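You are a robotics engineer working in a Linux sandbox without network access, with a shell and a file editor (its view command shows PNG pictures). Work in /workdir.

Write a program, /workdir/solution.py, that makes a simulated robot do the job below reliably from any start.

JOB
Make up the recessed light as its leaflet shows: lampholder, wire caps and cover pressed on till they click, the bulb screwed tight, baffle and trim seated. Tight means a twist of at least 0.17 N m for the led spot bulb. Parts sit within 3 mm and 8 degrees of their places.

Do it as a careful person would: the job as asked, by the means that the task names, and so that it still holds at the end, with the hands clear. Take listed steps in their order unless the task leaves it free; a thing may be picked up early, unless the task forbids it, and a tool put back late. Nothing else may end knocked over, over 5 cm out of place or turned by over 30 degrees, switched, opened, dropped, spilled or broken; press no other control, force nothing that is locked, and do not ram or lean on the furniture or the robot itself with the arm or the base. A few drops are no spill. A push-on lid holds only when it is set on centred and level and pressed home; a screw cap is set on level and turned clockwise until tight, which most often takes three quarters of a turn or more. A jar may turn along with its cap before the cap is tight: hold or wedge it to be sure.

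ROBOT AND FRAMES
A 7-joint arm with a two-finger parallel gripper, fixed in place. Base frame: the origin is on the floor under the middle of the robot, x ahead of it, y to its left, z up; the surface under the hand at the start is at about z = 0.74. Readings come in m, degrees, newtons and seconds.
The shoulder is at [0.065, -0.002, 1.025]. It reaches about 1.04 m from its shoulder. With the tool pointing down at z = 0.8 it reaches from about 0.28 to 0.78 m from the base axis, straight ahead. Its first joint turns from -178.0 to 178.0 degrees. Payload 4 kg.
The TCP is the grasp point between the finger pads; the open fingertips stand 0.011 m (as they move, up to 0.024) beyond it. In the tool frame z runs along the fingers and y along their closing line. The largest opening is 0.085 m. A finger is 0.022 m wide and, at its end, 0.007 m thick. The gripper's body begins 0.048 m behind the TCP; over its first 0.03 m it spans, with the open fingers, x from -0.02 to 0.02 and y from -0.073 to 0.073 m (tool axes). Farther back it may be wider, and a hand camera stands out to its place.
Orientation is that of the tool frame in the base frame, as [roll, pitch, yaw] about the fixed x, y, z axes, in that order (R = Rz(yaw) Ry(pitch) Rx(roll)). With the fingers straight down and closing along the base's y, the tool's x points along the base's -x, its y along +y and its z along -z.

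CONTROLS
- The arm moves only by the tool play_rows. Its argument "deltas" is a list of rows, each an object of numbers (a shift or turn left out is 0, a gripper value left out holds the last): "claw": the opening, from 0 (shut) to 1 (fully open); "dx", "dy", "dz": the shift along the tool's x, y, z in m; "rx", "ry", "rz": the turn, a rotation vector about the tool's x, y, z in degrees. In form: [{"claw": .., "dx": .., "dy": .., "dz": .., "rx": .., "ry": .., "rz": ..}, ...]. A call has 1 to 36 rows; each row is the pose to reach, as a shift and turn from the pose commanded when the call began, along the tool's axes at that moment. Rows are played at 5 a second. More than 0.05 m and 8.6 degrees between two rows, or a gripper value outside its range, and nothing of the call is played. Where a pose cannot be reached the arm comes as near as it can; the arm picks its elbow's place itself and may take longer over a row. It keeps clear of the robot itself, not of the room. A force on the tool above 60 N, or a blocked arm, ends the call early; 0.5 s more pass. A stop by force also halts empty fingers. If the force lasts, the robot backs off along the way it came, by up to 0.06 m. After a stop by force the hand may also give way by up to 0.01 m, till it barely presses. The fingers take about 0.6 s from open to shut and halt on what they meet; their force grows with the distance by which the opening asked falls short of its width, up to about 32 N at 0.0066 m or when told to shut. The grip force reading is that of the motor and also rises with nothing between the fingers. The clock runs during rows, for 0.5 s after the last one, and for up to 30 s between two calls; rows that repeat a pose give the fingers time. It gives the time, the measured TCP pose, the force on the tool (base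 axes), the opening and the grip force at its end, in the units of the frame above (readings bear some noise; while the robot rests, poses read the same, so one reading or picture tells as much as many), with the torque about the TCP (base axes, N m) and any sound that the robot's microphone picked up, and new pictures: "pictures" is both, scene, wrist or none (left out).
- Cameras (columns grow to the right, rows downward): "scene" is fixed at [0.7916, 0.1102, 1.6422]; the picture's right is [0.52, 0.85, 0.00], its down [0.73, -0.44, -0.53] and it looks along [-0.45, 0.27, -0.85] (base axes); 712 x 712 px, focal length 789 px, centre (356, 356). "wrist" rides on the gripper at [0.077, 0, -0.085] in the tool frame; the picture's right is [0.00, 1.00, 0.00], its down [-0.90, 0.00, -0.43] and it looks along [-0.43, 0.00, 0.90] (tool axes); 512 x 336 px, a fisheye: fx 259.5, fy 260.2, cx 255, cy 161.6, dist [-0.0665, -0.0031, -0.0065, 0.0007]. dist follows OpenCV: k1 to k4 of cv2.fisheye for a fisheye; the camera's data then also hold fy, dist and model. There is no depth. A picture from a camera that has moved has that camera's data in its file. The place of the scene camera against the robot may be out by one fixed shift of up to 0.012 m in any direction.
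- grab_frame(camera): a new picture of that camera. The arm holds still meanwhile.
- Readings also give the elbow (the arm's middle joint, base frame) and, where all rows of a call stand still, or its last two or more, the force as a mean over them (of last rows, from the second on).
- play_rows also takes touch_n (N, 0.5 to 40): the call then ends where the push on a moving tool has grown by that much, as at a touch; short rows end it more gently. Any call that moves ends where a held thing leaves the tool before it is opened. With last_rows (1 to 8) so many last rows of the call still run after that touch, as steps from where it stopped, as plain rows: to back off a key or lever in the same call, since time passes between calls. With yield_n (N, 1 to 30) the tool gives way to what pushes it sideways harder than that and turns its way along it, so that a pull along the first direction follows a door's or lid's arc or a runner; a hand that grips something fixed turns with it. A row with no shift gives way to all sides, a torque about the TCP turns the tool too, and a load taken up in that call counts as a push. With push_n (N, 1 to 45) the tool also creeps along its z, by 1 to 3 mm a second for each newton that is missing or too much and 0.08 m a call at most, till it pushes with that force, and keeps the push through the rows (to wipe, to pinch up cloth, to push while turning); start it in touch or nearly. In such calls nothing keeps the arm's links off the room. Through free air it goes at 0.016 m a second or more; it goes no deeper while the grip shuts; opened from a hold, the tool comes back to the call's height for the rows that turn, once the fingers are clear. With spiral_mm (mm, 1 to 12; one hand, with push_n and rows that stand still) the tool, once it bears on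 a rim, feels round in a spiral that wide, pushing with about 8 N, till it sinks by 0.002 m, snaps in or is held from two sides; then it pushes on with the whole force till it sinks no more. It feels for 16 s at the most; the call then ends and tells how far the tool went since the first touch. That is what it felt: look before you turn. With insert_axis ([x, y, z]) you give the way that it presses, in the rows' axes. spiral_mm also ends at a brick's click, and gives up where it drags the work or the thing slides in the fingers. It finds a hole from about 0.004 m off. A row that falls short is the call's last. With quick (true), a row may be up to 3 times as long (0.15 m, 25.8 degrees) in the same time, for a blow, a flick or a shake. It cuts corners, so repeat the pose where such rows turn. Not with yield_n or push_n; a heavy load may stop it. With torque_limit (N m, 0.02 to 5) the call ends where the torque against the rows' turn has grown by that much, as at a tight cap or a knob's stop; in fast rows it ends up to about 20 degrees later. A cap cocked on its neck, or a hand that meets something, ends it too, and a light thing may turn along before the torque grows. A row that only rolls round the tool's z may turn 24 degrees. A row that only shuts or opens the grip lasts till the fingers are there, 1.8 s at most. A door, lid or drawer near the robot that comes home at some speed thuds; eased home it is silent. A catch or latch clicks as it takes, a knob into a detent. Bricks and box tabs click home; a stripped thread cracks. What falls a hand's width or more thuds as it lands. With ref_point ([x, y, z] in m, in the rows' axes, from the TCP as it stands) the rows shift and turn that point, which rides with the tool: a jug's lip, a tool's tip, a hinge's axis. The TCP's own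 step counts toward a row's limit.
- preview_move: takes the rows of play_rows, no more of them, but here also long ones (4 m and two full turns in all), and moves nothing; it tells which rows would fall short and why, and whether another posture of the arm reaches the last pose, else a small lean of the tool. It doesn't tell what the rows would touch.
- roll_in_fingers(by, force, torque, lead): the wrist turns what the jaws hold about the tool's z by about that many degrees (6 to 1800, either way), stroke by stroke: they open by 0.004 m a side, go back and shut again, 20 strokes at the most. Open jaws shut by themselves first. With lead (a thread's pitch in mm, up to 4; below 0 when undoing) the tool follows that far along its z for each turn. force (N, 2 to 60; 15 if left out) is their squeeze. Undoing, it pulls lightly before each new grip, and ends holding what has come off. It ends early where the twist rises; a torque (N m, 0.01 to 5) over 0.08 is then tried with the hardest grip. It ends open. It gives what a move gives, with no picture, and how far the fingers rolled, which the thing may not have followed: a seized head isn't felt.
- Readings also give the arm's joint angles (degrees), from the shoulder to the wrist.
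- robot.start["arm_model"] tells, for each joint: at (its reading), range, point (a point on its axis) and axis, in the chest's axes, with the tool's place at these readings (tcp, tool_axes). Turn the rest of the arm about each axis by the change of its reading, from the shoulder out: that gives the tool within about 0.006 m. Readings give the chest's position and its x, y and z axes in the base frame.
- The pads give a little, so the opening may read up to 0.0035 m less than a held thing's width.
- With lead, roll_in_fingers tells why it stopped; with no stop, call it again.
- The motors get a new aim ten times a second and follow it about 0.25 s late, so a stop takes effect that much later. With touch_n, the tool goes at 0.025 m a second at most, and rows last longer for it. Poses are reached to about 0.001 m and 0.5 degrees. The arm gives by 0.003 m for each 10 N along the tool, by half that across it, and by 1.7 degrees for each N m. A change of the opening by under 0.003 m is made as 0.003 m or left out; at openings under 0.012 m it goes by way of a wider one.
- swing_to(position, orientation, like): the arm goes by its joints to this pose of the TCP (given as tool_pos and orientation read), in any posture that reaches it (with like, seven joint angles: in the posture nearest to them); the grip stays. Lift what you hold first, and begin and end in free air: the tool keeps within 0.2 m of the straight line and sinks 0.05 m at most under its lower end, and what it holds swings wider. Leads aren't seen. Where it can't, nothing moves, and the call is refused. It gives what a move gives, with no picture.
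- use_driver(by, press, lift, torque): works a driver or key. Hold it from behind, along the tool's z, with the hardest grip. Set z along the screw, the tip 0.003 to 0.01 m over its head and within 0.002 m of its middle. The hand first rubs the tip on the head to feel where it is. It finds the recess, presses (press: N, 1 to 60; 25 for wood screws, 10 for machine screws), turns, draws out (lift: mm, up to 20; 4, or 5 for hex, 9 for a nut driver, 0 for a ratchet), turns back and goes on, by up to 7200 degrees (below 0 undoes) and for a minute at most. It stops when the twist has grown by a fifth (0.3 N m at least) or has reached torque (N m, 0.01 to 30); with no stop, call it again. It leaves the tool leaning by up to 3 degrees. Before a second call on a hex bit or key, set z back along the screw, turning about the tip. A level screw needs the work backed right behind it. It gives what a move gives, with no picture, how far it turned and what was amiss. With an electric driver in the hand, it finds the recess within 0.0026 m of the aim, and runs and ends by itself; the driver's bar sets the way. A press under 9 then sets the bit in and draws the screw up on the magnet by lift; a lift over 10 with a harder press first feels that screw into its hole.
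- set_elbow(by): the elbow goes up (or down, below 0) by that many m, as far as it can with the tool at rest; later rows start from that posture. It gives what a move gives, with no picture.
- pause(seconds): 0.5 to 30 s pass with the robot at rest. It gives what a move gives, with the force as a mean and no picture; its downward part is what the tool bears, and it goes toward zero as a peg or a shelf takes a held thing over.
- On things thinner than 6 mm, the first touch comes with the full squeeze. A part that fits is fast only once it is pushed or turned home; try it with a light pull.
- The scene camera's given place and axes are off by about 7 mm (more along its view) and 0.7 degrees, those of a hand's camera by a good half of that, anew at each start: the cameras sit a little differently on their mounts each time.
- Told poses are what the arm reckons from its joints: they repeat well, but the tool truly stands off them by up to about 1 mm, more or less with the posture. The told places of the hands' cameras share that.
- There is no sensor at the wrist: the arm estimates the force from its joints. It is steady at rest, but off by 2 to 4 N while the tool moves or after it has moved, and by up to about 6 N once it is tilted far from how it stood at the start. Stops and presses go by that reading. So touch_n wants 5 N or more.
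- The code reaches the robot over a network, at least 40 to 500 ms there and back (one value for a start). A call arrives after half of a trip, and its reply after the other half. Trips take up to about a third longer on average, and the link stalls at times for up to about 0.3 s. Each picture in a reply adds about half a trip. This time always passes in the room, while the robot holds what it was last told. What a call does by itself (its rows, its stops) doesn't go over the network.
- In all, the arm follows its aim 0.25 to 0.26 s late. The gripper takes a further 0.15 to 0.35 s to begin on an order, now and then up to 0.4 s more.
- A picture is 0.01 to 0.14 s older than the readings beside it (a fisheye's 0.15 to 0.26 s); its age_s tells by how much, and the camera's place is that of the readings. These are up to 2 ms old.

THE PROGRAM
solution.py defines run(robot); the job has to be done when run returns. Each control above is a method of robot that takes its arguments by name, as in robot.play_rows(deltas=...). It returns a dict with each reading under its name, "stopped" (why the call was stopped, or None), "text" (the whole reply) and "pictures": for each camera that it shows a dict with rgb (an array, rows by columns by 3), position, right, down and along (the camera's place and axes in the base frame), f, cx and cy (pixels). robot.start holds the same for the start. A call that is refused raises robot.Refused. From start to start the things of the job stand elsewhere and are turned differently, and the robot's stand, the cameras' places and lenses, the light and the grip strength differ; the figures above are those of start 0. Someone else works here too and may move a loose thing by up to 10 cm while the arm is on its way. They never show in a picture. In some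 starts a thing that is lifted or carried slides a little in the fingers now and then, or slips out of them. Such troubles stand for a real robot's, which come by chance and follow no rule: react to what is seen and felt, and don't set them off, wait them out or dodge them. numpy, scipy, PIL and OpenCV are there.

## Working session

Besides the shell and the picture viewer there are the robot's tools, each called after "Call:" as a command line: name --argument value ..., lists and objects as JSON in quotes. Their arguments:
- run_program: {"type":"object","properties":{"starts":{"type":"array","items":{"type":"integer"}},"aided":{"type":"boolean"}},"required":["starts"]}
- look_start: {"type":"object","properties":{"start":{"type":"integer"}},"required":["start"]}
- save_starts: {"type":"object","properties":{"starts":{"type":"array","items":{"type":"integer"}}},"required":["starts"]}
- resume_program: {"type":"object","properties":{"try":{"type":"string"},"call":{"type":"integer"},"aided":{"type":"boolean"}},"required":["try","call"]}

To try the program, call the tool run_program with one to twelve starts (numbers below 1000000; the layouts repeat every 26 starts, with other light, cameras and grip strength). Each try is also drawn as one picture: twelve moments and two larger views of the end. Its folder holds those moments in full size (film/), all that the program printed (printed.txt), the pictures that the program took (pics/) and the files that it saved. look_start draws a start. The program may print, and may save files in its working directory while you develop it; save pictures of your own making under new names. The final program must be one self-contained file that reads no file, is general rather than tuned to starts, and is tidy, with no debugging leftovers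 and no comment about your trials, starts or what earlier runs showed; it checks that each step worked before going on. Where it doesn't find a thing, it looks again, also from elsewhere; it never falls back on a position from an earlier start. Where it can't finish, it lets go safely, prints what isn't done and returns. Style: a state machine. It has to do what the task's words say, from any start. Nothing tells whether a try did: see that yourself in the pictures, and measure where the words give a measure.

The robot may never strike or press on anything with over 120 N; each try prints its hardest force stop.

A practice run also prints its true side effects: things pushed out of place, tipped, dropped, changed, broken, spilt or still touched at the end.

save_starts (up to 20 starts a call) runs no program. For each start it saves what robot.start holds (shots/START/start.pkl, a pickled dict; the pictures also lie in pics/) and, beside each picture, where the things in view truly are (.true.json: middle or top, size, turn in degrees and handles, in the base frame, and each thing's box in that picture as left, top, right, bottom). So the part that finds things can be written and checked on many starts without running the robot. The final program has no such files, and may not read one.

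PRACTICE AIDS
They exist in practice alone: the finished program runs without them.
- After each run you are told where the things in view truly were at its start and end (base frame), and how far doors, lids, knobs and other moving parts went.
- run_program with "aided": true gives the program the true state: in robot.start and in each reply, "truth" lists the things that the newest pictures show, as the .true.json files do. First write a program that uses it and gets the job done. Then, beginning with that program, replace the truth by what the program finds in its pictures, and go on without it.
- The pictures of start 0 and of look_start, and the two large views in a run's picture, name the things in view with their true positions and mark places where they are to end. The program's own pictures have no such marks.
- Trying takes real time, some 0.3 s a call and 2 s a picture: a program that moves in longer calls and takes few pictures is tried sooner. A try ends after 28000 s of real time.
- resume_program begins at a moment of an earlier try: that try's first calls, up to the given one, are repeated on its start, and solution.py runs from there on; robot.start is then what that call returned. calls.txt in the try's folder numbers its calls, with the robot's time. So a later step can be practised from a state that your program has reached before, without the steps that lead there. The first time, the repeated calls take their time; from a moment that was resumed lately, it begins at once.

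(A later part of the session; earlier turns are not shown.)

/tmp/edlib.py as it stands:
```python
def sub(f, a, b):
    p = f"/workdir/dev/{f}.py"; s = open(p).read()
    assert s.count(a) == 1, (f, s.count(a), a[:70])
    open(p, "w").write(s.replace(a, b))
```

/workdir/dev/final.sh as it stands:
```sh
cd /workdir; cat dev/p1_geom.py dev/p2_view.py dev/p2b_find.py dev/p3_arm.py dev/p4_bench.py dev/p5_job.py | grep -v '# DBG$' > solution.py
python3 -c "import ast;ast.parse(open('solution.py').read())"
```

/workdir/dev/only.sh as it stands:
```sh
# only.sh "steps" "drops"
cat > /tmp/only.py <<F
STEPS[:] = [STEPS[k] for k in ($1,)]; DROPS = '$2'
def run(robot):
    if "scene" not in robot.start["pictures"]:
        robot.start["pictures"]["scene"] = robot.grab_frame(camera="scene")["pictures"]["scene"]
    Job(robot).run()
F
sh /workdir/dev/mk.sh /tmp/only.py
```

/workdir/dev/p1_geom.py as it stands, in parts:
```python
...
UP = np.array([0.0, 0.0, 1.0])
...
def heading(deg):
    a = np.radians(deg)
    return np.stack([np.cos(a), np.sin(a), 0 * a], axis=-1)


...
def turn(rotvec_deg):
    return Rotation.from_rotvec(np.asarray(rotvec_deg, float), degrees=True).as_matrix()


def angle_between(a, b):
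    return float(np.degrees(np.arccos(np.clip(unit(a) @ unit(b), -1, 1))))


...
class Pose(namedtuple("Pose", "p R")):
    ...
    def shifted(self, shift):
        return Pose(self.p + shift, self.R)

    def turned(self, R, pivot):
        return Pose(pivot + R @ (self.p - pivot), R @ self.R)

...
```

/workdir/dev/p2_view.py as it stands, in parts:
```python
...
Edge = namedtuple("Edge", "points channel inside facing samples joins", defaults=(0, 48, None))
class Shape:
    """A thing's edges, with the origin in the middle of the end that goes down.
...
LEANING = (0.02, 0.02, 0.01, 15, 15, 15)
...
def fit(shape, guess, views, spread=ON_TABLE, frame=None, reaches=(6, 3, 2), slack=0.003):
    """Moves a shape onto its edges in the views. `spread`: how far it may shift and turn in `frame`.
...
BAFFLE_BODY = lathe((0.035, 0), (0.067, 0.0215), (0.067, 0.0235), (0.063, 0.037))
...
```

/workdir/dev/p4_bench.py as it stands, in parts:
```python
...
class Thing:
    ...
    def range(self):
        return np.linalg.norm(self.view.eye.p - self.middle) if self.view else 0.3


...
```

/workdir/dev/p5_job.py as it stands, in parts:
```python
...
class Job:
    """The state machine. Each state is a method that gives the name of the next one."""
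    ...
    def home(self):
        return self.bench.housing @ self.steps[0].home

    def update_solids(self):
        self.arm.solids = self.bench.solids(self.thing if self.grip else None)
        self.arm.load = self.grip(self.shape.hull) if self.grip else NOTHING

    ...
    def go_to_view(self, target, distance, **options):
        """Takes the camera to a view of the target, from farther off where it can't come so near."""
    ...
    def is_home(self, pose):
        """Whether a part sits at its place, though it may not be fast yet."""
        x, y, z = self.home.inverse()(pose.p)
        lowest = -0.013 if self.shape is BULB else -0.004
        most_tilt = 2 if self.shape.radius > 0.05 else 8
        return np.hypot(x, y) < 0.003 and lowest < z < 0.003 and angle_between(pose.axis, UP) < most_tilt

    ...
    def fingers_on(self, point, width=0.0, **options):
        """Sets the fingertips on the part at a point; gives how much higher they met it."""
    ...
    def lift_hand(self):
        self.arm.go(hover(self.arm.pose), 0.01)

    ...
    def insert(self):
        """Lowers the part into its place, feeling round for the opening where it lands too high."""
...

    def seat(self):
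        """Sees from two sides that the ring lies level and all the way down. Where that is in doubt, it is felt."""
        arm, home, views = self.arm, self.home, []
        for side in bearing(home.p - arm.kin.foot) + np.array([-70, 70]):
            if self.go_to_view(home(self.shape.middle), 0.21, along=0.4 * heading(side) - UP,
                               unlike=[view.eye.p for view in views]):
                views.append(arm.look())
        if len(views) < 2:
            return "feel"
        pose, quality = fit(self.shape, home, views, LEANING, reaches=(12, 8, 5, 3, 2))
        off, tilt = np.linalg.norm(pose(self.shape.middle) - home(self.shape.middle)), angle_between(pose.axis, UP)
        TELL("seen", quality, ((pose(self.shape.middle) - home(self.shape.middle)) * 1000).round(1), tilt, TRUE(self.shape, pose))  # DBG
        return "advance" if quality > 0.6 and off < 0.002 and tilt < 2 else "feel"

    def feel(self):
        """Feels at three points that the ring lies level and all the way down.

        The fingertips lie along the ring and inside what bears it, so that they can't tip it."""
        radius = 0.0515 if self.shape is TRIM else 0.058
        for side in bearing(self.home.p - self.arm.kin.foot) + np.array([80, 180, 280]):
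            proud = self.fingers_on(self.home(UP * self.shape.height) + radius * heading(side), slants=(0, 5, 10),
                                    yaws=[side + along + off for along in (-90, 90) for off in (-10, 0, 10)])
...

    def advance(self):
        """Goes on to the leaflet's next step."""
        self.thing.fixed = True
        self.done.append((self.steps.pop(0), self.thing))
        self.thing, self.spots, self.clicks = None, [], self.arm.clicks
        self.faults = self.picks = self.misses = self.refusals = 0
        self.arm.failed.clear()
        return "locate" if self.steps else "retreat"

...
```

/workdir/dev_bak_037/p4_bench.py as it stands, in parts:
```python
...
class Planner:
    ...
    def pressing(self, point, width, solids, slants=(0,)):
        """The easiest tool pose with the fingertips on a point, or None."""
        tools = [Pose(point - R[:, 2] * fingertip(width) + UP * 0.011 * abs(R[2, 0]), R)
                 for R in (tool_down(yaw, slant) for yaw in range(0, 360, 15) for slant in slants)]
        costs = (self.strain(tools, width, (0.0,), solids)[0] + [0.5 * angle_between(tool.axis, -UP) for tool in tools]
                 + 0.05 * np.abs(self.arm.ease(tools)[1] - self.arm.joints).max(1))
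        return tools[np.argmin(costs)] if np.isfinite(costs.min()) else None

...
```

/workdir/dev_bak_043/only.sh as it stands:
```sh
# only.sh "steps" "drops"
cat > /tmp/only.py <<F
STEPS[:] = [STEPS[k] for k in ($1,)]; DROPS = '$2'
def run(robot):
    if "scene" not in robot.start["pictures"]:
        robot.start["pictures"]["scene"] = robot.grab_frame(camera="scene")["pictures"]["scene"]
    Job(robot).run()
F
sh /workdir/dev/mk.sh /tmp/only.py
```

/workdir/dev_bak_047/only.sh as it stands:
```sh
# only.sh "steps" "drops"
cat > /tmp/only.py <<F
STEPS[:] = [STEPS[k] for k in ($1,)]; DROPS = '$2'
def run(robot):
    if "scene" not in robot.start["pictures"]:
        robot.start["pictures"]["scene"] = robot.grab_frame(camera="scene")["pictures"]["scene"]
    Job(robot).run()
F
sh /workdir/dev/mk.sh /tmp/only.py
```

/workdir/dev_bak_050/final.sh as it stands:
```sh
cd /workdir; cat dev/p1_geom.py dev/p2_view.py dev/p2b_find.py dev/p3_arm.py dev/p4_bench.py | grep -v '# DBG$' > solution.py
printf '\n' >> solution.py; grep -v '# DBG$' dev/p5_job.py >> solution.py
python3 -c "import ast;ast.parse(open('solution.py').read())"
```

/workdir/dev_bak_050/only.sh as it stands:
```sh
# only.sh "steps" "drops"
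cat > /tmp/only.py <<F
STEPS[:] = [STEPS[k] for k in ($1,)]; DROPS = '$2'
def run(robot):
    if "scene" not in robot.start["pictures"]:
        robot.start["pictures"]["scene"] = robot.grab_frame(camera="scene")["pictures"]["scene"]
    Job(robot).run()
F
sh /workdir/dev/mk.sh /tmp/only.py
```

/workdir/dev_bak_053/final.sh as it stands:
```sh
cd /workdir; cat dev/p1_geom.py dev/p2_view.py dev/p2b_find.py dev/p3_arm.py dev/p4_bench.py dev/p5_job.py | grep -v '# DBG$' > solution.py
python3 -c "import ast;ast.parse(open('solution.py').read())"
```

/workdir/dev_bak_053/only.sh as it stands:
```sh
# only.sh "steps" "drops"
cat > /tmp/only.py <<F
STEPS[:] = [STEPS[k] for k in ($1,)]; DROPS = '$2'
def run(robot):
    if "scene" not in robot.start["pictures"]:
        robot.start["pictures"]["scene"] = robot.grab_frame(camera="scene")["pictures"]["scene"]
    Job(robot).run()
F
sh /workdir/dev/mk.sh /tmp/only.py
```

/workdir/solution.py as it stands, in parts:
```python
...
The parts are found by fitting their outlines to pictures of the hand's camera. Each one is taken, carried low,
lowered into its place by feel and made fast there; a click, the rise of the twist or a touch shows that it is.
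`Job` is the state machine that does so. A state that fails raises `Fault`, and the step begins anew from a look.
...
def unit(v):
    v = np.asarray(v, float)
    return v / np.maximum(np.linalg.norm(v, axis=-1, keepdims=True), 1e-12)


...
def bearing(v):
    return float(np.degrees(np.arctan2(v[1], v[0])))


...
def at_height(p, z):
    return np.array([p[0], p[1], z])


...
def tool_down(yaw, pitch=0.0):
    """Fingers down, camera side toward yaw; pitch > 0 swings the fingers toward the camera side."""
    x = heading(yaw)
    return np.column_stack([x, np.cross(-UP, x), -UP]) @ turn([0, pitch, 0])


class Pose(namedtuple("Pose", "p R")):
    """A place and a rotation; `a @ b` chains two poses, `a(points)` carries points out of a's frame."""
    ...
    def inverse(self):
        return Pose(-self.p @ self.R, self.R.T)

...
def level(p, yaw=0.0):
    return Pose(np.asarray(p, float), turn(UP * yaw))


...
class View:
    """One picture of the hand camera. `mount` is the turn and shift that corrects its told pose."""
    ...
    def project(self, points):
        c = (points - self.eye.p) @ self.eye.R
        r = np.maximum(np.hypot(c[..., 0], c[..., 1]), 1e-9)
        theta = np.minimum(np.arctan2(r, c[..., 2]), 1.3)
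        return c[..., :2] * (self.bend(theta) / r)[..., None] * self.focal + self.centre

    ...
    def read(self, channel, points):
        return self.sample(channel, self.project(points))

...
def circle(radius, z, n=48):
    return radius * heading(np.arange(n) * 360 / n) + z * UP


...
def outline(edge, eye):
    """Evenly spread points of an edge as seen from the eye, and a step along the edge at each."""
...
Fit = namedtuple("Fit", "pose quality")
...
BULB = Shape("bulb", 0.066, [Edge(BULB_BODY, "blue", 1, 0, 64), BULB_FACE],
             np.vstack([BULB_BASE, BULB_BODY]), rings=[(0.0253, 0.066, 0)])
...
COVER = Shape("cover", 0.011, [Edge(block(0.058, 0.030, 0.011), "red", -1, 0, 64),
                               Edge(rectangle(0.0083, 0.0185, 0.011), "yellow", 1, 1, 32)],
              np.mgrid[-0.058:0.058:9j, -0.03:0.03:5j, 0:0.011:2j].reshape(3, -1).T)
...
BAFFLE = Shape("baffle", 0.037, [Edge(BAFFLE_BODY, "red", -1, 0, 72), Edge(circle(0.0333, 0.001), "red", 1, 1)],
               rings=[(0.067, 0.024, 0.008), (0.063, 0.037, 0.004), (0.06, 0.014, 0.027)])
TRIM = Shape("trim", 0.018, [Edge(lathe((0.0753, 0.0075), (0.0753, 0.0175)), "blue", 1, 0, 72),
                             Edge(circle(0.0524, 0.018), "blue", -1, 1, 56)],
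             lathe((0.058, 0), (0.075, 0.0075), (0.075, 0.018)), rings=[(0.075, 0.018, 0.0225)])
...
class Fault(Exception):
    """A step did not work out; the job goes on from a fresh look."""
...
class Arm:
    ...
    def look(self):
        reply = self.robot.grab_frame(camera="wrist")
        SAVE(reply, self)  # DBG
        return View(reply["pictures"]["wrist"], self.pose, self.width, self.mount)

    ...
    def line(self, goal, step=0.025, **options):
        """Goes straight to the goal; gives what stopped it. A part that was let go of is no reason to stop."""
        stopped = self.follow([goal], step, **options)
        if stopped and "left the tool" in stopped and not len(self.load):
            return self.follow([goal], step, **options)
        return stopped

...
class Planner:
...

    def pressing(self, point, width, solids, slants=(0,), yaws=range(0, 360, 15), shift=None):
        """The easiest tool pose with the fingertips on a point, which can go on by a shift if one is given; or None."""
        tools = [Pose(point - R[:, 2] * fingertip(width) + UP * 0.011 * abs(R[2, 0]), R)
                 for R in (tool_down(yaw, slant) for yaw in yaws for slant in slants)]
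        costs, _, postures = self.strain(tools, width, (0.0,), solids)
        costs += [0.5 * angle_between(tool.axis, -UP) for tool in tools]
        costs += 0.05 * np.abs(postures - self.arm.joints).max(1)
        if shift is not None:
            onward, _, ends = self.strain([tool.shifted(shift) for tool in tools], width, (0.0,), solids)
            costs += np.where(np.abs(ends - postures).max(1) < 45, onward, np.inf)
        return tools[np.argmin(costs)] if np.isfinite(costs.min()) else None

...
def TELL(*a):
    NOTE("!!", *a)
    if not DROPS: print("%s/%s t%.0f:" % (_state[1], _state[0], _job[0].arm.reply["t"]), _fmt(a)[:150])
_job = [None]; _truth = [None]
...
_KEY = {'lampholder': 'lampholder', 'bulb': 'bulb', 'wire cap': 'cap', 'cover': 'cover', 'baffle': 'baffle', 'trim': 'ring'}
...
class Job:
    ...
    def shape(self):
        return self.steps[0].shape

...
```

```bash
cd /workdir && cp dev/final_052.py solution.py && cat dev/xlib.py | head -40; ls runs/061*/*seat.pkl | wc -l; cat > /tmp/st.py <<'E'
import sys,glob,pickle,cv2,numpy as np
src=''.join(l for f in 'p1_geom p2_view p2b_find'.split() for l in open(f'/workdir/dev/{f}.py') if not l.rstrip().endswith('# DBG'))
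exec(src)
def load(f):
    d=pickle.load(open(f,'rb')); v=View(d['pic'],Pose(d['p'],d['R']),d['width'],d['mount']); v.d=d; v.f=f; return v
def truth(v,shape):
    t=[t for t in v.d['truth'] if {'baffle':'baffle','trim':'ring'}[shape.name] in t['name']][0]
    return level(np.array(t['centre'])-shape.middle),t['tilt']
def tile(v,shape,pose,Z=2.0,S=440):
    c=v.project(pose(shape.middle)); M=np.array([[Z,0,S/2-Z*c[0]],[0,Z,S/2-Z*c[1]]])
    im=cv2.warpAffine((255*(v.rgb[...,::-1]/255)**0.6).astype(np.uint8),M,(S,S),flags=cv2.INTER_CUBIC)
    for e in shape.edges:
        o=outline(e,pose.inverse()(v.eye.p))
        if o is not None:
            for p in v.project(pose(o[0]))@M[:,:2].T+M[:,2]: cv2.circle(im,tuple(np.round(p).astype(int)),1,(0,255,0),-1)
    return im
E
python3 - <<'E'
exec(open('/tmp/st.py').read())
fs=sorted(glob.glob('/workdir/runs/061_start1025/*_seat.pkl')); T=[]
for f in fs[:2]+fs[-2:]:
    v=load(f); sh=BAFFLE if 'baffle' in f else TRIM; T.append(tile(v,sh,truth(v,sh)[0]))
cv2.imwrite('/tmp/m.png',np.hstack(T))
E
```

```text
_D = _pk.load(open('/workdir/dev/D.pkl', 'rb'))
def setup(robot, i):
    a = Arm(robot); d = _D[i]
    H = Pose(*d['H']); a.mount = d['mount']
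    a.solids = solids_of(HOUSING, H) + solids_of(LEAFLET, H @ level([0, 0.2, 0]))
    T = {}
    for t in d['truth']: T.setdefault(t['name'].split()[-1], []).append(t)
    return a, H, T
def say(a, tag=''):
    keep = [l for l in a.reply["text"].split("\n") if not l.startswith(("chest", "elbow", "joint", "orient"))]
    print(tag, ' | '.join(keep).replace('tool_pos','p').replace('grip_',''))
def truth_of(a, name):
    r = a.robot.grab_frame(camera='wrist'); SAVE(name, r, a)
    out = [t for t in r['truth'] if name in t['name']]
    print('   truth', [(t['centre'], t['tilt'], t['yaw']) for t in out])
    return out
26
```

View /tmp/m.png

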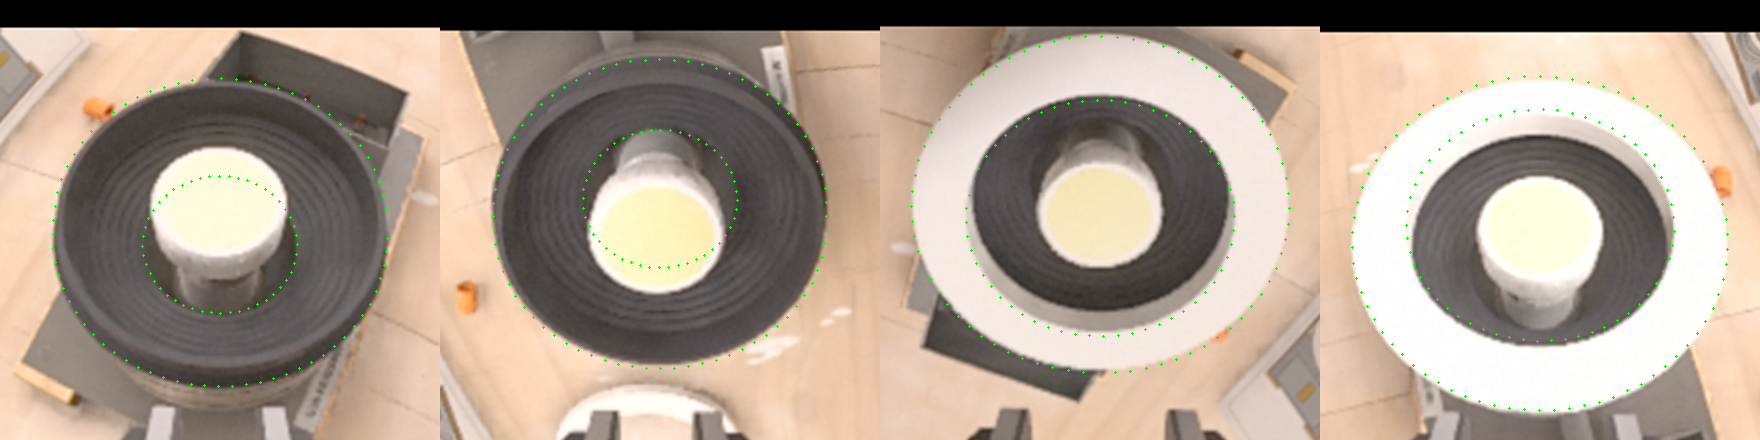

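```bash
cd /workdir && cat > /tmp/st2.py <<'E'
exec(open('/tmp/st.py').read())
np.set_printoptions(precision=1,suppress=True)
SB=Shape("baffle",0.037,[Edge(BAFFLE_BODY,"red",-1,0,96)],rings=BAFFLE.rings)
fs=sorted(glob.glob('/workdir/runs/06[1-9]*/*_seat.pkl')); groups=[fs[i:i+2] for i in range(0,len(fs),2)]
ex=sorted(glob.glob('/workdir/runs/061_start1025/*baffle_examine.pkl')); groups.append(ex[1:3])
for g in sorted(groups,key=lambda g:'baffle' not in g[0]):
    V=[load(f) for f in g]; b='baffle' in g[0]; sh=SB if b else TRIM; H=Pose(*V[0].d['H']); home=H@level([0,0,0.0675 if b else 0.097])
    p,q=fit(sh,home,V,LEANING,reaches=(12,8,5,3,2)); T,tilt=truth(V[0],sh)
    out=f"{g[0][18:27]} {sh.name:6} q {q:.2f} off {(p(sh.middle)-home(sh.middle))*1000} tilt {angle_between(p.axis,UP):.1f} | true {(T(sh.middle)-home(sh.middle))*1000} {tilt}"
    worst=[]
    for side in range(0,360,60):
        guess=home.turned(turn(heading(side)*7),home(sh.middle)).shifted(heading(side+90)*0.005+UP*0.002)
        p2,q2=fit(sh,guess,V,LEANING,reaches=(12,8,5,3,2)); worst.append((np.linalg.norm(p2(sh.middle)-p(sh.middle))*1000,angle_between(p2.axis,p.axis)))
    print(out,'| from off guesses',np.max(worst,0))
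E
python3 /tmp/st2.py
```

```text
start1003 baffle q 0.90 off [-1.  -0.6 -0.5] tilt 0.8 | true [ 0.1 -0.7  0. ] 0 | from off guesses [0. 0.]
start1014 baffle q 0.86 off [-0.6 -0.8 -0.7] tilt 0.7 | true [-0.  -1.4  0. ] 0 | from off guesses [0. 0.]
start1020 baffle q 0.79 off [ 0.3  0.9 -0.7] tilt 0.4 | true [0.7 1.4 0. ] 0 | from off guesses [0. 0.]
start1022 baffle q 0.89 off [ 0.2 -0.4 -0. ] tilt 1.0 | true [-0.3 -0.2  0. ] 0 | from off guesses [0. 0.]
start1024 baffle q 0.90 off [-0.9 -0.7 -0.4] tilt 0.3 | true [-0.1 -1.1  0. ] 0 | from off guesses [0.1 0.1]
start1025 baffle q 0.76 off [-1.5 -0.8 -3.3] tilt 3.6 | true [-1.1 -0.4  0. ] 0 | from off guesses [0.  0.1]
start1025 baffle q 0.81 off [ 0.2  0.4 -2. ] tilt 0.9 | true [0.9 0.6 0. ] 0 | from off guesses [0.  0.1]
start1025 baffle q 0.74 off [6.1 4.9 2. ] tilt 12.6 | true [6.9 4.6 5. ] 11 | from off guesses [ 6.4 15.5]
start1003 trim   q 0.94 off [ 0.4 -0.8 -1.3] tilt 0.3 | true [ 1.1 -0.7  0. ] 0 | from off guesses [0. 0.]
start1014 trim   q 0.96 off [ 1.  -0.1 -1.3] tilt 0.2 | true [ 1.  -0.4  0. ] 0 | from off guesses [0. 0.]
start1020 trim   q 0.82 off [-1.7 -0.6 -0.8] tilt 1.1 | true [-1.3  0.4  0. ] 0 | from off guesses [0.  0.1]
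start1022 trim   q 0.83 off [ 0.2 -1.2 -1.4] tilt 0.7 | true [-0.3 -1.2  0. ] 0 | from off guesses [0. 0.]
start1024 trim   q 0.94 off [-0.5 -0.5 -1.4] tilt 0.5 | true [-0.1 -0.1  0. ] 0 | from off guesses [0. 0.]
start1025 trim   q 0.77 off [-0.5 -0.2 -2.7] tilt 1.1 | true [-0.1  0.6  0. ] 0 | from off guesses [0. 0.]
```

```bash
cd /workdir && python3 - <<'E'
import sys,re; sys.path.insert(0,'/tmp')
from edlib import sub
s=open('dev/p5_job.py').read()
a=s.index('    def seat(self):'); b=s.index('    def advance(self):')
s=s[:a]+'''    def seat(self):
        """Sees from two sides, in doubt from four, that the ring lies level and down; if not, it is put in anew."""
        arm, home, views = self.arm, self.home, []
        shape, found = SEATED_BAFFLE if self.shape is BAFFLE else self.shape, Fit(home, 0.0)
        for offs in ((-70, 70), (0, 180)):
            for side in bearing(home.p - arm.kin.foot) + np.array(offs):
                if self.go_to_view(home(shape.middle), 0.21, along=0.4 * heading(side) - UP,
                                   unlike=[view.eye.p for view in views]):
                    views.append(arm.look())
            if len(views) > 1:
                found = fit(shape, home, views, LEANING, reaches=(12, 8, 5, 3, 2))
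            TELL("seen", len(views), found.quality, ((found.pose(shape.middle) - home(shape.middle)) * 1000).round(1), angle_between(found.pose.axis, UP))  # DBG
            if found.quality > 0.5 and self.is_home(found.pose):
                return "advance"
        if found.quality <= 0.5:
            raise Fault("the " + shape.name + " is not seated")
        self.thing.pose = found.pose
        self.update_solids()
        return "plan"

'''+s[b:]
open('dev/p5_job.py','w').write(s)
sub('p5_job','''        x, y, z = self.home.inverse()(pose.p)
        lowest = -0.013 if self.shape is BULB else -0.004
        most_tilt = 2 if self.shape.radius > 0.05 else 8
''','''        x, y, z = pose(self.shape.middle) - self.home(self.shape.middle)
        lowest = -0.013 if self.shape is BULB else -0.005
        most_tilt = {COVER: 2, TRIM: 2.5, BAFFLE: 4}.get(self.shape, 8)
''')
sub('p2_view','''TRIM = Shape("trim"''','''SEATED_BAFFLE = Shape("baffle", 0.037, [Edge(BAFFLE_BODY, "red", -1, 0, 96)], rings=BAFFLE.rings)
TRIM = Shape("trim"''')
sub('p4_bench','''slants=(0,), yaws=range(0, 360, 15), shift=None):''','''slants=(0,), shift=None):''')
sub('p4_bench','''for R in (tool_down(yaw, slant) for yaw in yaws for slant in slants)]''','''for R in (tool_down(yaw, slant) for yaw in range(0, 360, 15) for slant in slants)]''')
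sub('p1_geom','a click, the rise of the twist or a touch shows that it is.','a click, the rise of the twist or a look shows that it is.')
E
grep -n "yaws=" dev/p5_job.py; sh dev/final.sh; python3 /tmp/lint.py | grep -E "blank|trailing|attrs|method|top \["; awk 'length>120{print FNR": "length}' solution.py
cat > /tmp/tip.py <<'E'


_seat, _tipped = Job.seat, set()
def _seat_test(self):
    arm = self.arm
    if self.shape is BAFFLE and self.shape not in _tipped:
        _tipped.add(self.shape)
        self.fingers_on(self.home(UP * 0.037) + 0.068 * heading(bearing(self.home.p - arm.kin.foot) + 180))
        self.lift_hand()
    return _seat(self)
Job.seat = _seat_test
E
sh dev/only.sh "0,1,6,7" "baffle trim" && sed -i 's/    if not DROPS: print(/    if True: print(/' solution.py && grep -n "DROPS" solution.py | head -3
```

```text
235:            if self.go_to_view(housing(target), distance, yaws=[side + off + k for k in (-20, 0, 20)]):
unused top ['run']
unused attrs set()
1608:DROPS = ""
1612:    if not way or not job.move.final or key in _dropped or job.shape.name.split()[-1] not in DROPS: return
1613:    _rng[0] = _rng[0] or np.random.default_rng(int(abs(job.robot.start["pictures"]["scene"]["position"][0]) * 1e6) + len(DROPS))
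```

Call:
run_program --starts '[1025,1026,1027,1028]' --aided true

```text
start 1025: the program ran to its end; ended at 414 s after 163 calls; force stops 0; side effects: none; picture: runs/062_start1025/film.png
truly, at the start (base frame, m): light baffle middle [0.188, 0.464, 0.758], turned 10.0 degrees; light trim ring middle [0.291, 0.681, 0.749], turned -41.0 degrees; porcelain lampholder middle [0.621, 0.36, 0.759], turned 60.0 degrees; led spot bulb middle [0.423, 0.191, 0.76], turned 128.0 degrees; push-on wire cap middle [0.566, 0.498, 0.747], turned 40.0 degrees; push-on wire cap middle [0.47, 0.611, 0.747], turned 111.0 degrees; push-on wire cap middle [0.423, 0.271, 0.747], turned -64.0 degrees; splice cover middle [0.734, 0.287, 0.745], turned -42.0 degrees
truly, at the end (base frame, m): light baffle middle [0.409, 0.466, 0.826], turned -124.0 degrees; light trim ring middle [0.409, 0.466, 0.846], turned -86.0 degrees; porcelain lampholder middle [0.41, 0.467, 0.781], turned 60.0 degrees; led spot bulb middle [0.41, 0.467, 0.812], turned 165.0 degrees; push-on wire cap middle [0.566, 0.498, 0.747], turned 40.0 degrees; push-on wire cap middle [0.491, 0.646, 0.747], turned 44.0 degrees; push-on wire cap middle [0.423, 0.271, 0.747], turned -64.0 degrees; splice cover middle [0.734, 0.287, 0.745], turned -42.0 degrees; recessed light leaflet middle [0.576, 0.705, 0.873], turned -47.0 degrees
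baffle/carry t265: FAULT test drop at [-0.05  -0.047  0.134]
baffle/examine t284: examined 0.9571 [-0.0952 -0.1002  0.0281] true-est [0.2 0.1 0.9] tilt 18/18.4 dyaw -37
baffle/draw_out t305: draw out -0.0246
baffle/seat t332: seen 2 0.7473 [-0.9  0.3 -2.8] 3.8705
trim/carry t355: FAULT test drop at [-0.048  0.075  0.127]
trim/examine t367: examined 0.8542 [-0.0998  0.1039  0.0173] true-est [-0.   0.6  2.7] tilt 12/11.0 dyaw -55
trim/draw_out t389: draw out -0.0267
trim/seat t413: seen 2 0.8347 [-1.4 -1.1 -2.2] 0.9039
The light is made up.

start 1026: the program ran to its end; ended at 467 s after 173 calls; force stops 0; side effects: none; picture: runs/062_start1026/film.png
truly, at the start (base frame, m): light baffle middle [0.177, 0.56, 0.758], turned 68.0 degrees; light trim ring middle [0.309, 0.705, 0.749], turned 46.0 degrees; porcelain lampholder middle [0.526, 0.071, 0.759], turned -79.0 degrees; led spot bulb middle [0.371, 0.358, 0.76], turned 129.0 degrees; push-on wire cap middle [0.563, 0.444, 0.747], turned 109.0 degrees; push-on wire cap middle [0.396, 0.281, 0.747], turned 33.0 degrees; push-on wire cap middle [0.679, 0.18, 0.747], turned 78.0 degrees; splice cover middle [0.748, 0.39, 0.745], turned 9.0 degrees
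truly, at the end (base frame, m): light baffle middle [0.41, 0.466, 0.826], turned 30.0 degrees; light trim ring middle [0.41, 0.466, 0.846], turned 52.0 degrees; porcelain lampholder middle [0.41, 0.467, 0.781], turned -4.0 degrees; led spot bulb middle [0.41, 0.467, 0.812], turned -90.0 degrees; push-on wire cap middle [0.563, 0.444, 0.747], turned 109.0 degrees; push-on wire cap middle [0.396, 0.281, 0.747], turned 33.0 degrees; push-on wire cap middle [0.679, 0.18, 0.747], turned 78.0 degrees; splice cover middle [0.748, 0.39, 0.745], turned 9.0 degrees; recessed light leaflet middle [0.61, 0.684, 0.873], turned -43.0 degrees
baffle/carry t316: FAULT test drop at [-0.151  0.046  0.071]
baffle/examine t328: examined 0.8806 [-0.1451  0.0044  0.0175] true-est [ 0.3 -0.   1.5] tilt 0/0.8 dyaw 44
baffle/draw_out t348: draw out -0.0055
baffle/seat t371: seen 2 0.8942 [-1.   0.9 -1. ] 0.0909
trim/carry t397: FAULT test drop at [-0.078  0.075  0.126]
trim/examine t409: examined 0.7409 [-0.0665  0.0575  0.0704] true-est [0.2 0.9 0.6] tilt 56/55.5 dyaw -53
trim/draw_out t438: draw out -0.0474
trim/seat t466: seen 2 0.9484 [-0.4 -0.1 -1.2] 0.0883
The light is made up.

start 1027: the program ran to its end; ended at 517 s after 213 calls; force stops 0; side effects: none; picture: runs/062_start1027/film.png
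truly, at the start (base frame, m): light baffle middle [0.072, 0.656, 0.758], turned -165.0 degrees; light trim ring middle [0.235, 0.804, 0.749], turned -162.0 degrees; porcelain lampholder middle [0.213, 0.589, 0.759], turned 153.0 degrees; led spot bulb middle [0.237, 0.469, 0.76], turned 14.0 degrees; push-on wire cap middle [0.43, 0.252, 0.747], turned -159.0 degrees; push-on wire cap middle [0.521, 0.47, 0.747], turned 29.0 degrees; push-on wire cap middle [0.331, 0.483, 0.747], turned 18.0 degrees; splice cover middle [0.458, 0.379, 0.745], turned -76.0 degrees
truly, at the end (base frame, m): light baffle middle [0.34, 0.608, 0.826], turned 125.0 degrees; light trim ring middle [0.341, 0.608, 0.846], turned -93.0 degrees; porcelain lampholder middle [0.34, 0.608, 0.781], turned 122.0 degrees; led spot bulb middle [0.34, 0.608, 0.812], turned -29.0 degrees; push-on wire cap middle [0.43, 0.252, 0.747], turned -159.0 degrees; push-on wire cap middle [0.521, 0.47, 0.747], turned 29.0 degrees; push-on wire cap middle [0.331, 0.483, 0.747], turned 18.0 degrees; splice cover middle [0.458, 0.379, 0.745], turned -76.0 degrees; recessed light leaflet middle [0.646, 0.749, 0.873], turned -47.0 degrees
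baffle/carry t301: FAULT test drop at [-0.061 -0.028  0.134]
baffle/seat t363: seen 2 0.7340 [-0.7 -0.1 -1.2] 5.3063
baffle/seat t370: seen 4 0.7013 [ 0.3  0.1 -1.3] 0.8309
trim/carry t406: FAULT test drop at [-0.023  0.048  0.126]
trim/examine t418: examined 0.8556 [-0.0013  0.0717  0.0699] true-est [-0.1 -0.   0.1] tilt 70/70.1 dyaw 102
trim/draw_out t458: draw out -0.0325
trim/seat t517: seen 2 0.8207 [ 2.2 -0.5 -2. ] 1.2685
The light is made up.

start 1028: the program ran to its end; ended at 479 s after 194 calls; force stops 0; side effects: none; picture: runs/062_start1028/film.png
truly, at the start (base frame, m): light baffle middle [0.071, 0.52, 0.758], turned -9.0 degrees; light trim ring middle [0.202, 0.666, 0.749], turned -131.0 degrees; porcelain lampholder middle [0.186, 0.446, 0.759], turned 57.0 degrees; led spot bulb middle [0.256, 0.332, 0.76], turned -112.0 degrees; push-on wire cap middle [0.601, 0.386, 0.747], turned -4.0 degrees; push-on wire cap middle [0.468, 0.473, 0.747], turned -168.0 degrees; push-on wire cap middle [0.449, 0.124, 0.747], turned -5.0 degrees; splice cover middle [0.452, 0.33, 0.745], turned -100.0 degrees
truly, at the end (base frame, m): light baffle middle [0.305, 0.502, 0.826], turned -16.0 degrees; light trim ring middle [0.306, 0.502, 0.846], turned -118.0 degrees; porcelain lampholder middle [0.304, 0.502, 0.781], turned 26.0 degrees; led spot bulb middle [0.304, 0.502, 0.812], turned -106.0 degrees; push-on wire cap middle [0.601, 0.386, 0.747], turned -4.0 degrees; push-on wire cap middle [0.468, 0.473, 0.747], turned -168.0 degrees; push-on wire cap middle [0.449, 0.124, 0.747], turned -5.0 degrees; splice cover middle [0.452, 0.33, 0.745], turned -100.0 degrees; recessed light leaflet middle [0.543, 0.655, 0.873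], turned -40.0 degrees
baffle/carry t294: FAULT test drop at [-0.076 -0.066  0.12 ]
baffle/examine t315: examined 0.9849 [-0.0266 -0.1736  0.017 ] true-est [-0.2  0.9  1. ] tilt 0/0.5 dyaw 17
baffle/seat t360: seen 2 0.8696 [-0.1 -1.  -1.1] 0.9810
trim/carry t383: FAULT test drop at [-0.025  0.025  0.125]
trim/examine t393: examined 0.5947 [-0.0216  0.0488  0.0896] true-est [-0.9  1.2 -0.6] tilt 65/65.0 dyaw 125
trim/seat t479: seen 2 0.8939 [ 1.6 -0.3 -0.6] 0.2749
The light is made up.
```

```bash
cd /workdir && sh dev/only.sh "0,1,6,7" "" && cat >> solution.py <<'E'


_let_go, _tipped = Job.let_go, set()
def _crooked(self, place, play):
    arm = self.arm
    if self.shape in (BAFFLE, TRIM) and self.shape not in _tipped and self.move.final:
        _tipped.add(self.shape)
        out = unit(at_height(arm.pose.p - self.home.p, 0))
        if self.shape is BAFFLE:
            arm.line(arm.pose.turned(turn(np.cross(out, UP) * 8), self.home(self.shape.middle) + UP * 0.045).shifted(UP * 0.002), 0.003)
        else:
            arm.line(arm.pose.shifted(UP * 0.011), 0.003)
            arm.line(arm.pose.shifted(out * 0.004), 0.003)
    return _let_go(self, place, play)
Job.let_go = _crooked
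_seat = Job.seat
def _seat_truth(self):
    nxt = _seat(self)
    t = [t for t in _truth[0] if _KEY[self.shape.name] in t["name"]][0]
    TELL("true", ((np.array(t["centre"]) - self.home(self.shape.middle)) * 1000).round(1), t["tilt"], "->", nxt)
    return nxt
Job.seat = _seat_truth
E
```

```text
(no output)
```

Call:
run_program --starts '[1029,1030,1031]' --aided true

```text
start 1029: the program ran to its end; ended at 395 s after 158 calls; force stops 0; side effects: none; picture: runs/063_start1029/film.png
truly, at the start (base frame, m): light baffle middle [0.422, 0.153, 0.758], turned 59.0 degrees; light trim ring middle [0.625, 0.143, 0.749], turned -14.0 degrees; porcelain lampholder middle [0.467, -0.288, 0.759], turned -174.0 degrees; led spot bulb middle [0.43, -0.114, 0.76], turned -101.0 degrees; push-on wire cap middle [0.445, -0.48, 0.747], turned -103.0 degrees; push-on wire cap middle [0.587, -0.428, 0.747], turned -137.0 degrees; splice cover middle [0.57, -0.329, 0.745], turned 169.0 degrees
truly, at the end (base frame, m): light baffle middle [0.569, -0.111, 0.826], turned -3.0 degrees; light trim ring middle [0.57, -0.11, 0.846], turned -58.0 degrees; porcelain lampholder middle [0.57, -0.11, 0.781], turned -159.0 degrees; led spot bulb middle [0.57, -0.11, 0.812], turned -150.0 degrees; push-on wire cap middle [0.445, -0.48, 0.747], turned -103.0 degrees; push-on wire cap middle [0.587, -0.428, 0.747], turned -137.0 degrees; splice cover middle [0.57, -0.329, 0.745], turned 169.0 degrees; recessed light leaflet middle [0.867, -0.04, 0.873], turned -91.0 degrees
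baffle/seat t310: seen 2 0.8042 [-5.5 -2.9  4.2] 6.3156
baffle/seat t318: seen 4 0.7275 [-5.4 -2.9  4.1] 6.0064
baffle/seat t318: true [-5.  -2.6  5. ] 6 -> plan
baffle/seat t346: seen 2 0.8639 [-0.3  1.2 -1.8] 1.8380
baffle/seat t346: true [-0.   1.4  0. ] 0 -> advance
trim/seat t394: seen 2 0.8996 [-0.3 -0.3 -0.9] 0.4617
trim/seat t394: true [-0.   0.4  0. ] 0 -> advance
The light is made up.

start 1030: the program ran to its end; ended at 432 s after 189 calls; force stops 0; side effects: none; picture: runs/063_start1030/film.png
truly, at the start (base frame, m): light baffle middle [0.251, 0.439, 0.758], turned -95.0 degrees; light trim ring middle [0.348, 0.613, 0.749], turned -44.0 degrees; porcelain lampholder middle [0.341, 0.264, 0.759], turned -75.0 degrees; led spot bulb middle [0.495, 0.231, 0.76], turned -162.0 degrees; push-on wire cap middle [0.563, 0.074, 0.747], turned 53.0 degrees; push-on wire cap middle [0.485, 0.103, 0.747], turned 22.0 degrees; push-on wire cap middle [0.637, 0.434, 0.747], turned -157.0 degrees; splice cover middle [0.757, 0.241, 0.745], turned 159.0 degrees
truly, at the end (base frame, m): light baffle middle [0.446, 0.431, 0.826], turned -135.0 degrees; light trim ring middle [0.447, 0.432, 0.846], turned -45.0 degrees; porcelain lampholder middle [0.446, 0.431, 0.781], turned -105.0 degrees; led spot bulb middle [0.446, 0.431, 0.812], turned -76.0 degrees; push-on wire cap middle [0.563, 0.074, 0.747], turned 53.0 degrees; push-on wire cap middle [0.485, 0.103, 0.747], turned 22.0 degrees; push-on wire cap middle [0.637, 0.434, 0.747], turned -157.0 degrees; splice cover middle [0.757, 0.241, 0.745], turned 159.0 degrees; recessed light leaflet middle [0.715, 0.579, 0.873], turned -47.0 degrees
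baffle/pick t272: moved? 0.0893
baffle/locate t274: not where it was 0.9667 [0.2504 0.4381 0.7585] true-est [-51.4  53.9  -0.5] tilt 0/0.0 dyaw -94
baffle/seat t313: seen 2 0.7540 [-3.8 -4.1  3.5] 4.9886
baffle/seat t319: seen 4 0.6685 [-3.9 -3.8  3.5] 4.2621
baffle/seat t319: true [-3.2 -4.3  5. ] 5 -> plan
baffle/seat t348: seen 2 0.8750 [-0.6  0.9 -1. ] 0.7787
baffle/seat t348: true [0.8 0.7 0. ] 0 -> advance
trim/seat t398: seen 2 0.8893 [ 1.6 -4.5  3.9] 3.5730
trim/seat t404: seen 4 0.9400 [ 1.3 -3.8  4.1] 4.0845
trim/seat t404: true [ 1.8 -4.3  5. ] 4 -> plan
trim/seat t430: seen 2 0.9508 [ 0.9  1.2 -1.2] 0.5458
trim/seat t430: true [1.8 0.7 0. ] 0 -> advance
The light is made up.

start 1031: the program ran to its end; ended at 403 s after 173 calls; force stops 0; side effects: none; picture: runs/063_start1031/film.png
truly, at the start (base frame, m): light baffle middle [0.14, 0.523, 0.758], turned -68.0 degrees; light trim ring middle [0.266, 0.661, 0.749], turned 142.0 degrees; porcelain lampholder middle [0.544, 0.464, 0.759], turned 39.0 degrees; led spot bulb middle [0.26, 0.35, 0.76], turned -126.0 degrees; push-on wire cap middle [0.343, 0.277, 0.747], turned -153.0 degrees; push-on wire cap middle [0.591, 0.357, 0.747], turned -109.0 degrees; push-on wire cap middle [0.366, 0.245, 0.747], turned -149.0 degrees; splice cover middle [0.614, 0.258, 0.745], turned -127.0 degrees
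truly, at the end (base frame, m): light baffle middle [0.376, 0.432, 0.826], turned -106.0 degrees; light trim ring middle [0.376, 0.432, 0.846], turned 96.0 degrees; porcelain lampholder middle [0.375, 0.431, 0.781], turned 87.0 degrees; led spot bulb middle [0.375, 0.431, 0.812], turned 164.0 degrees; push-on wire cap middle [0.343, 0.277, 0.747], turned -153.0 degrees; push-on wire cap middle [0.366, 0.245, 0.747], turned -149.0 degrees; splice cover middle [0.614, 0.258, 0.745], turned -127.0 degrees; recessed light leaflet middle [0.623, 0.605, 0.873], turned -42.0 degrees
baffle/seat t285: seen 2 0.6754 [ 0.4 -4.5  1.5] 3.7230
baffle/seat t291: seen 4 0.5511 [ 0.4 -3.7  2.8] 6.8667
baffle/seat t291: true [ 1.1 -5.5  5. ] 6 -> plan
baffle/seat t319: seen 2 0.8503 [-1.   0.  -1.7] 1.5415
baffle/seat t319: true [-0.9 -0.5  0. ] 0 -> advance
trim/seat t369: seen 2 0.9197 [-4.5 -1.5  3.6] 3.9339
trim/seat t374: seen 4 0.8690 [-4.8 -1.1  3.6] 3.8915
trim/seat t374: true [-3.9 -1.5  5. ] 4 -> plan
trim/seat t402: seen 2 0.9000 [ 0.2  1.  -1.5] 0.8598
trim/seat t402: true [1.1 0.5 0. ] 0 -> advance
The light is made up.
```

```bash
cd /workdir && sh dev/final.sh && md5sum solution.py
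```

```text
cb4aa885fc7677d6026d9e50879a7ab0  solution.py
```

```bash
cd /workdir && md5sum solution.py && wc -l solution.py && python3 /tmp/lint.py 2>&1 | tail -5
```

```text
cb4aa885fc7677d6026d9e50879a7ab0  solution.py
2124 solution.py
unused local survey radius
unused local survey side
unused local calibrate side
unused local calibrate off
unused attrs set()
```

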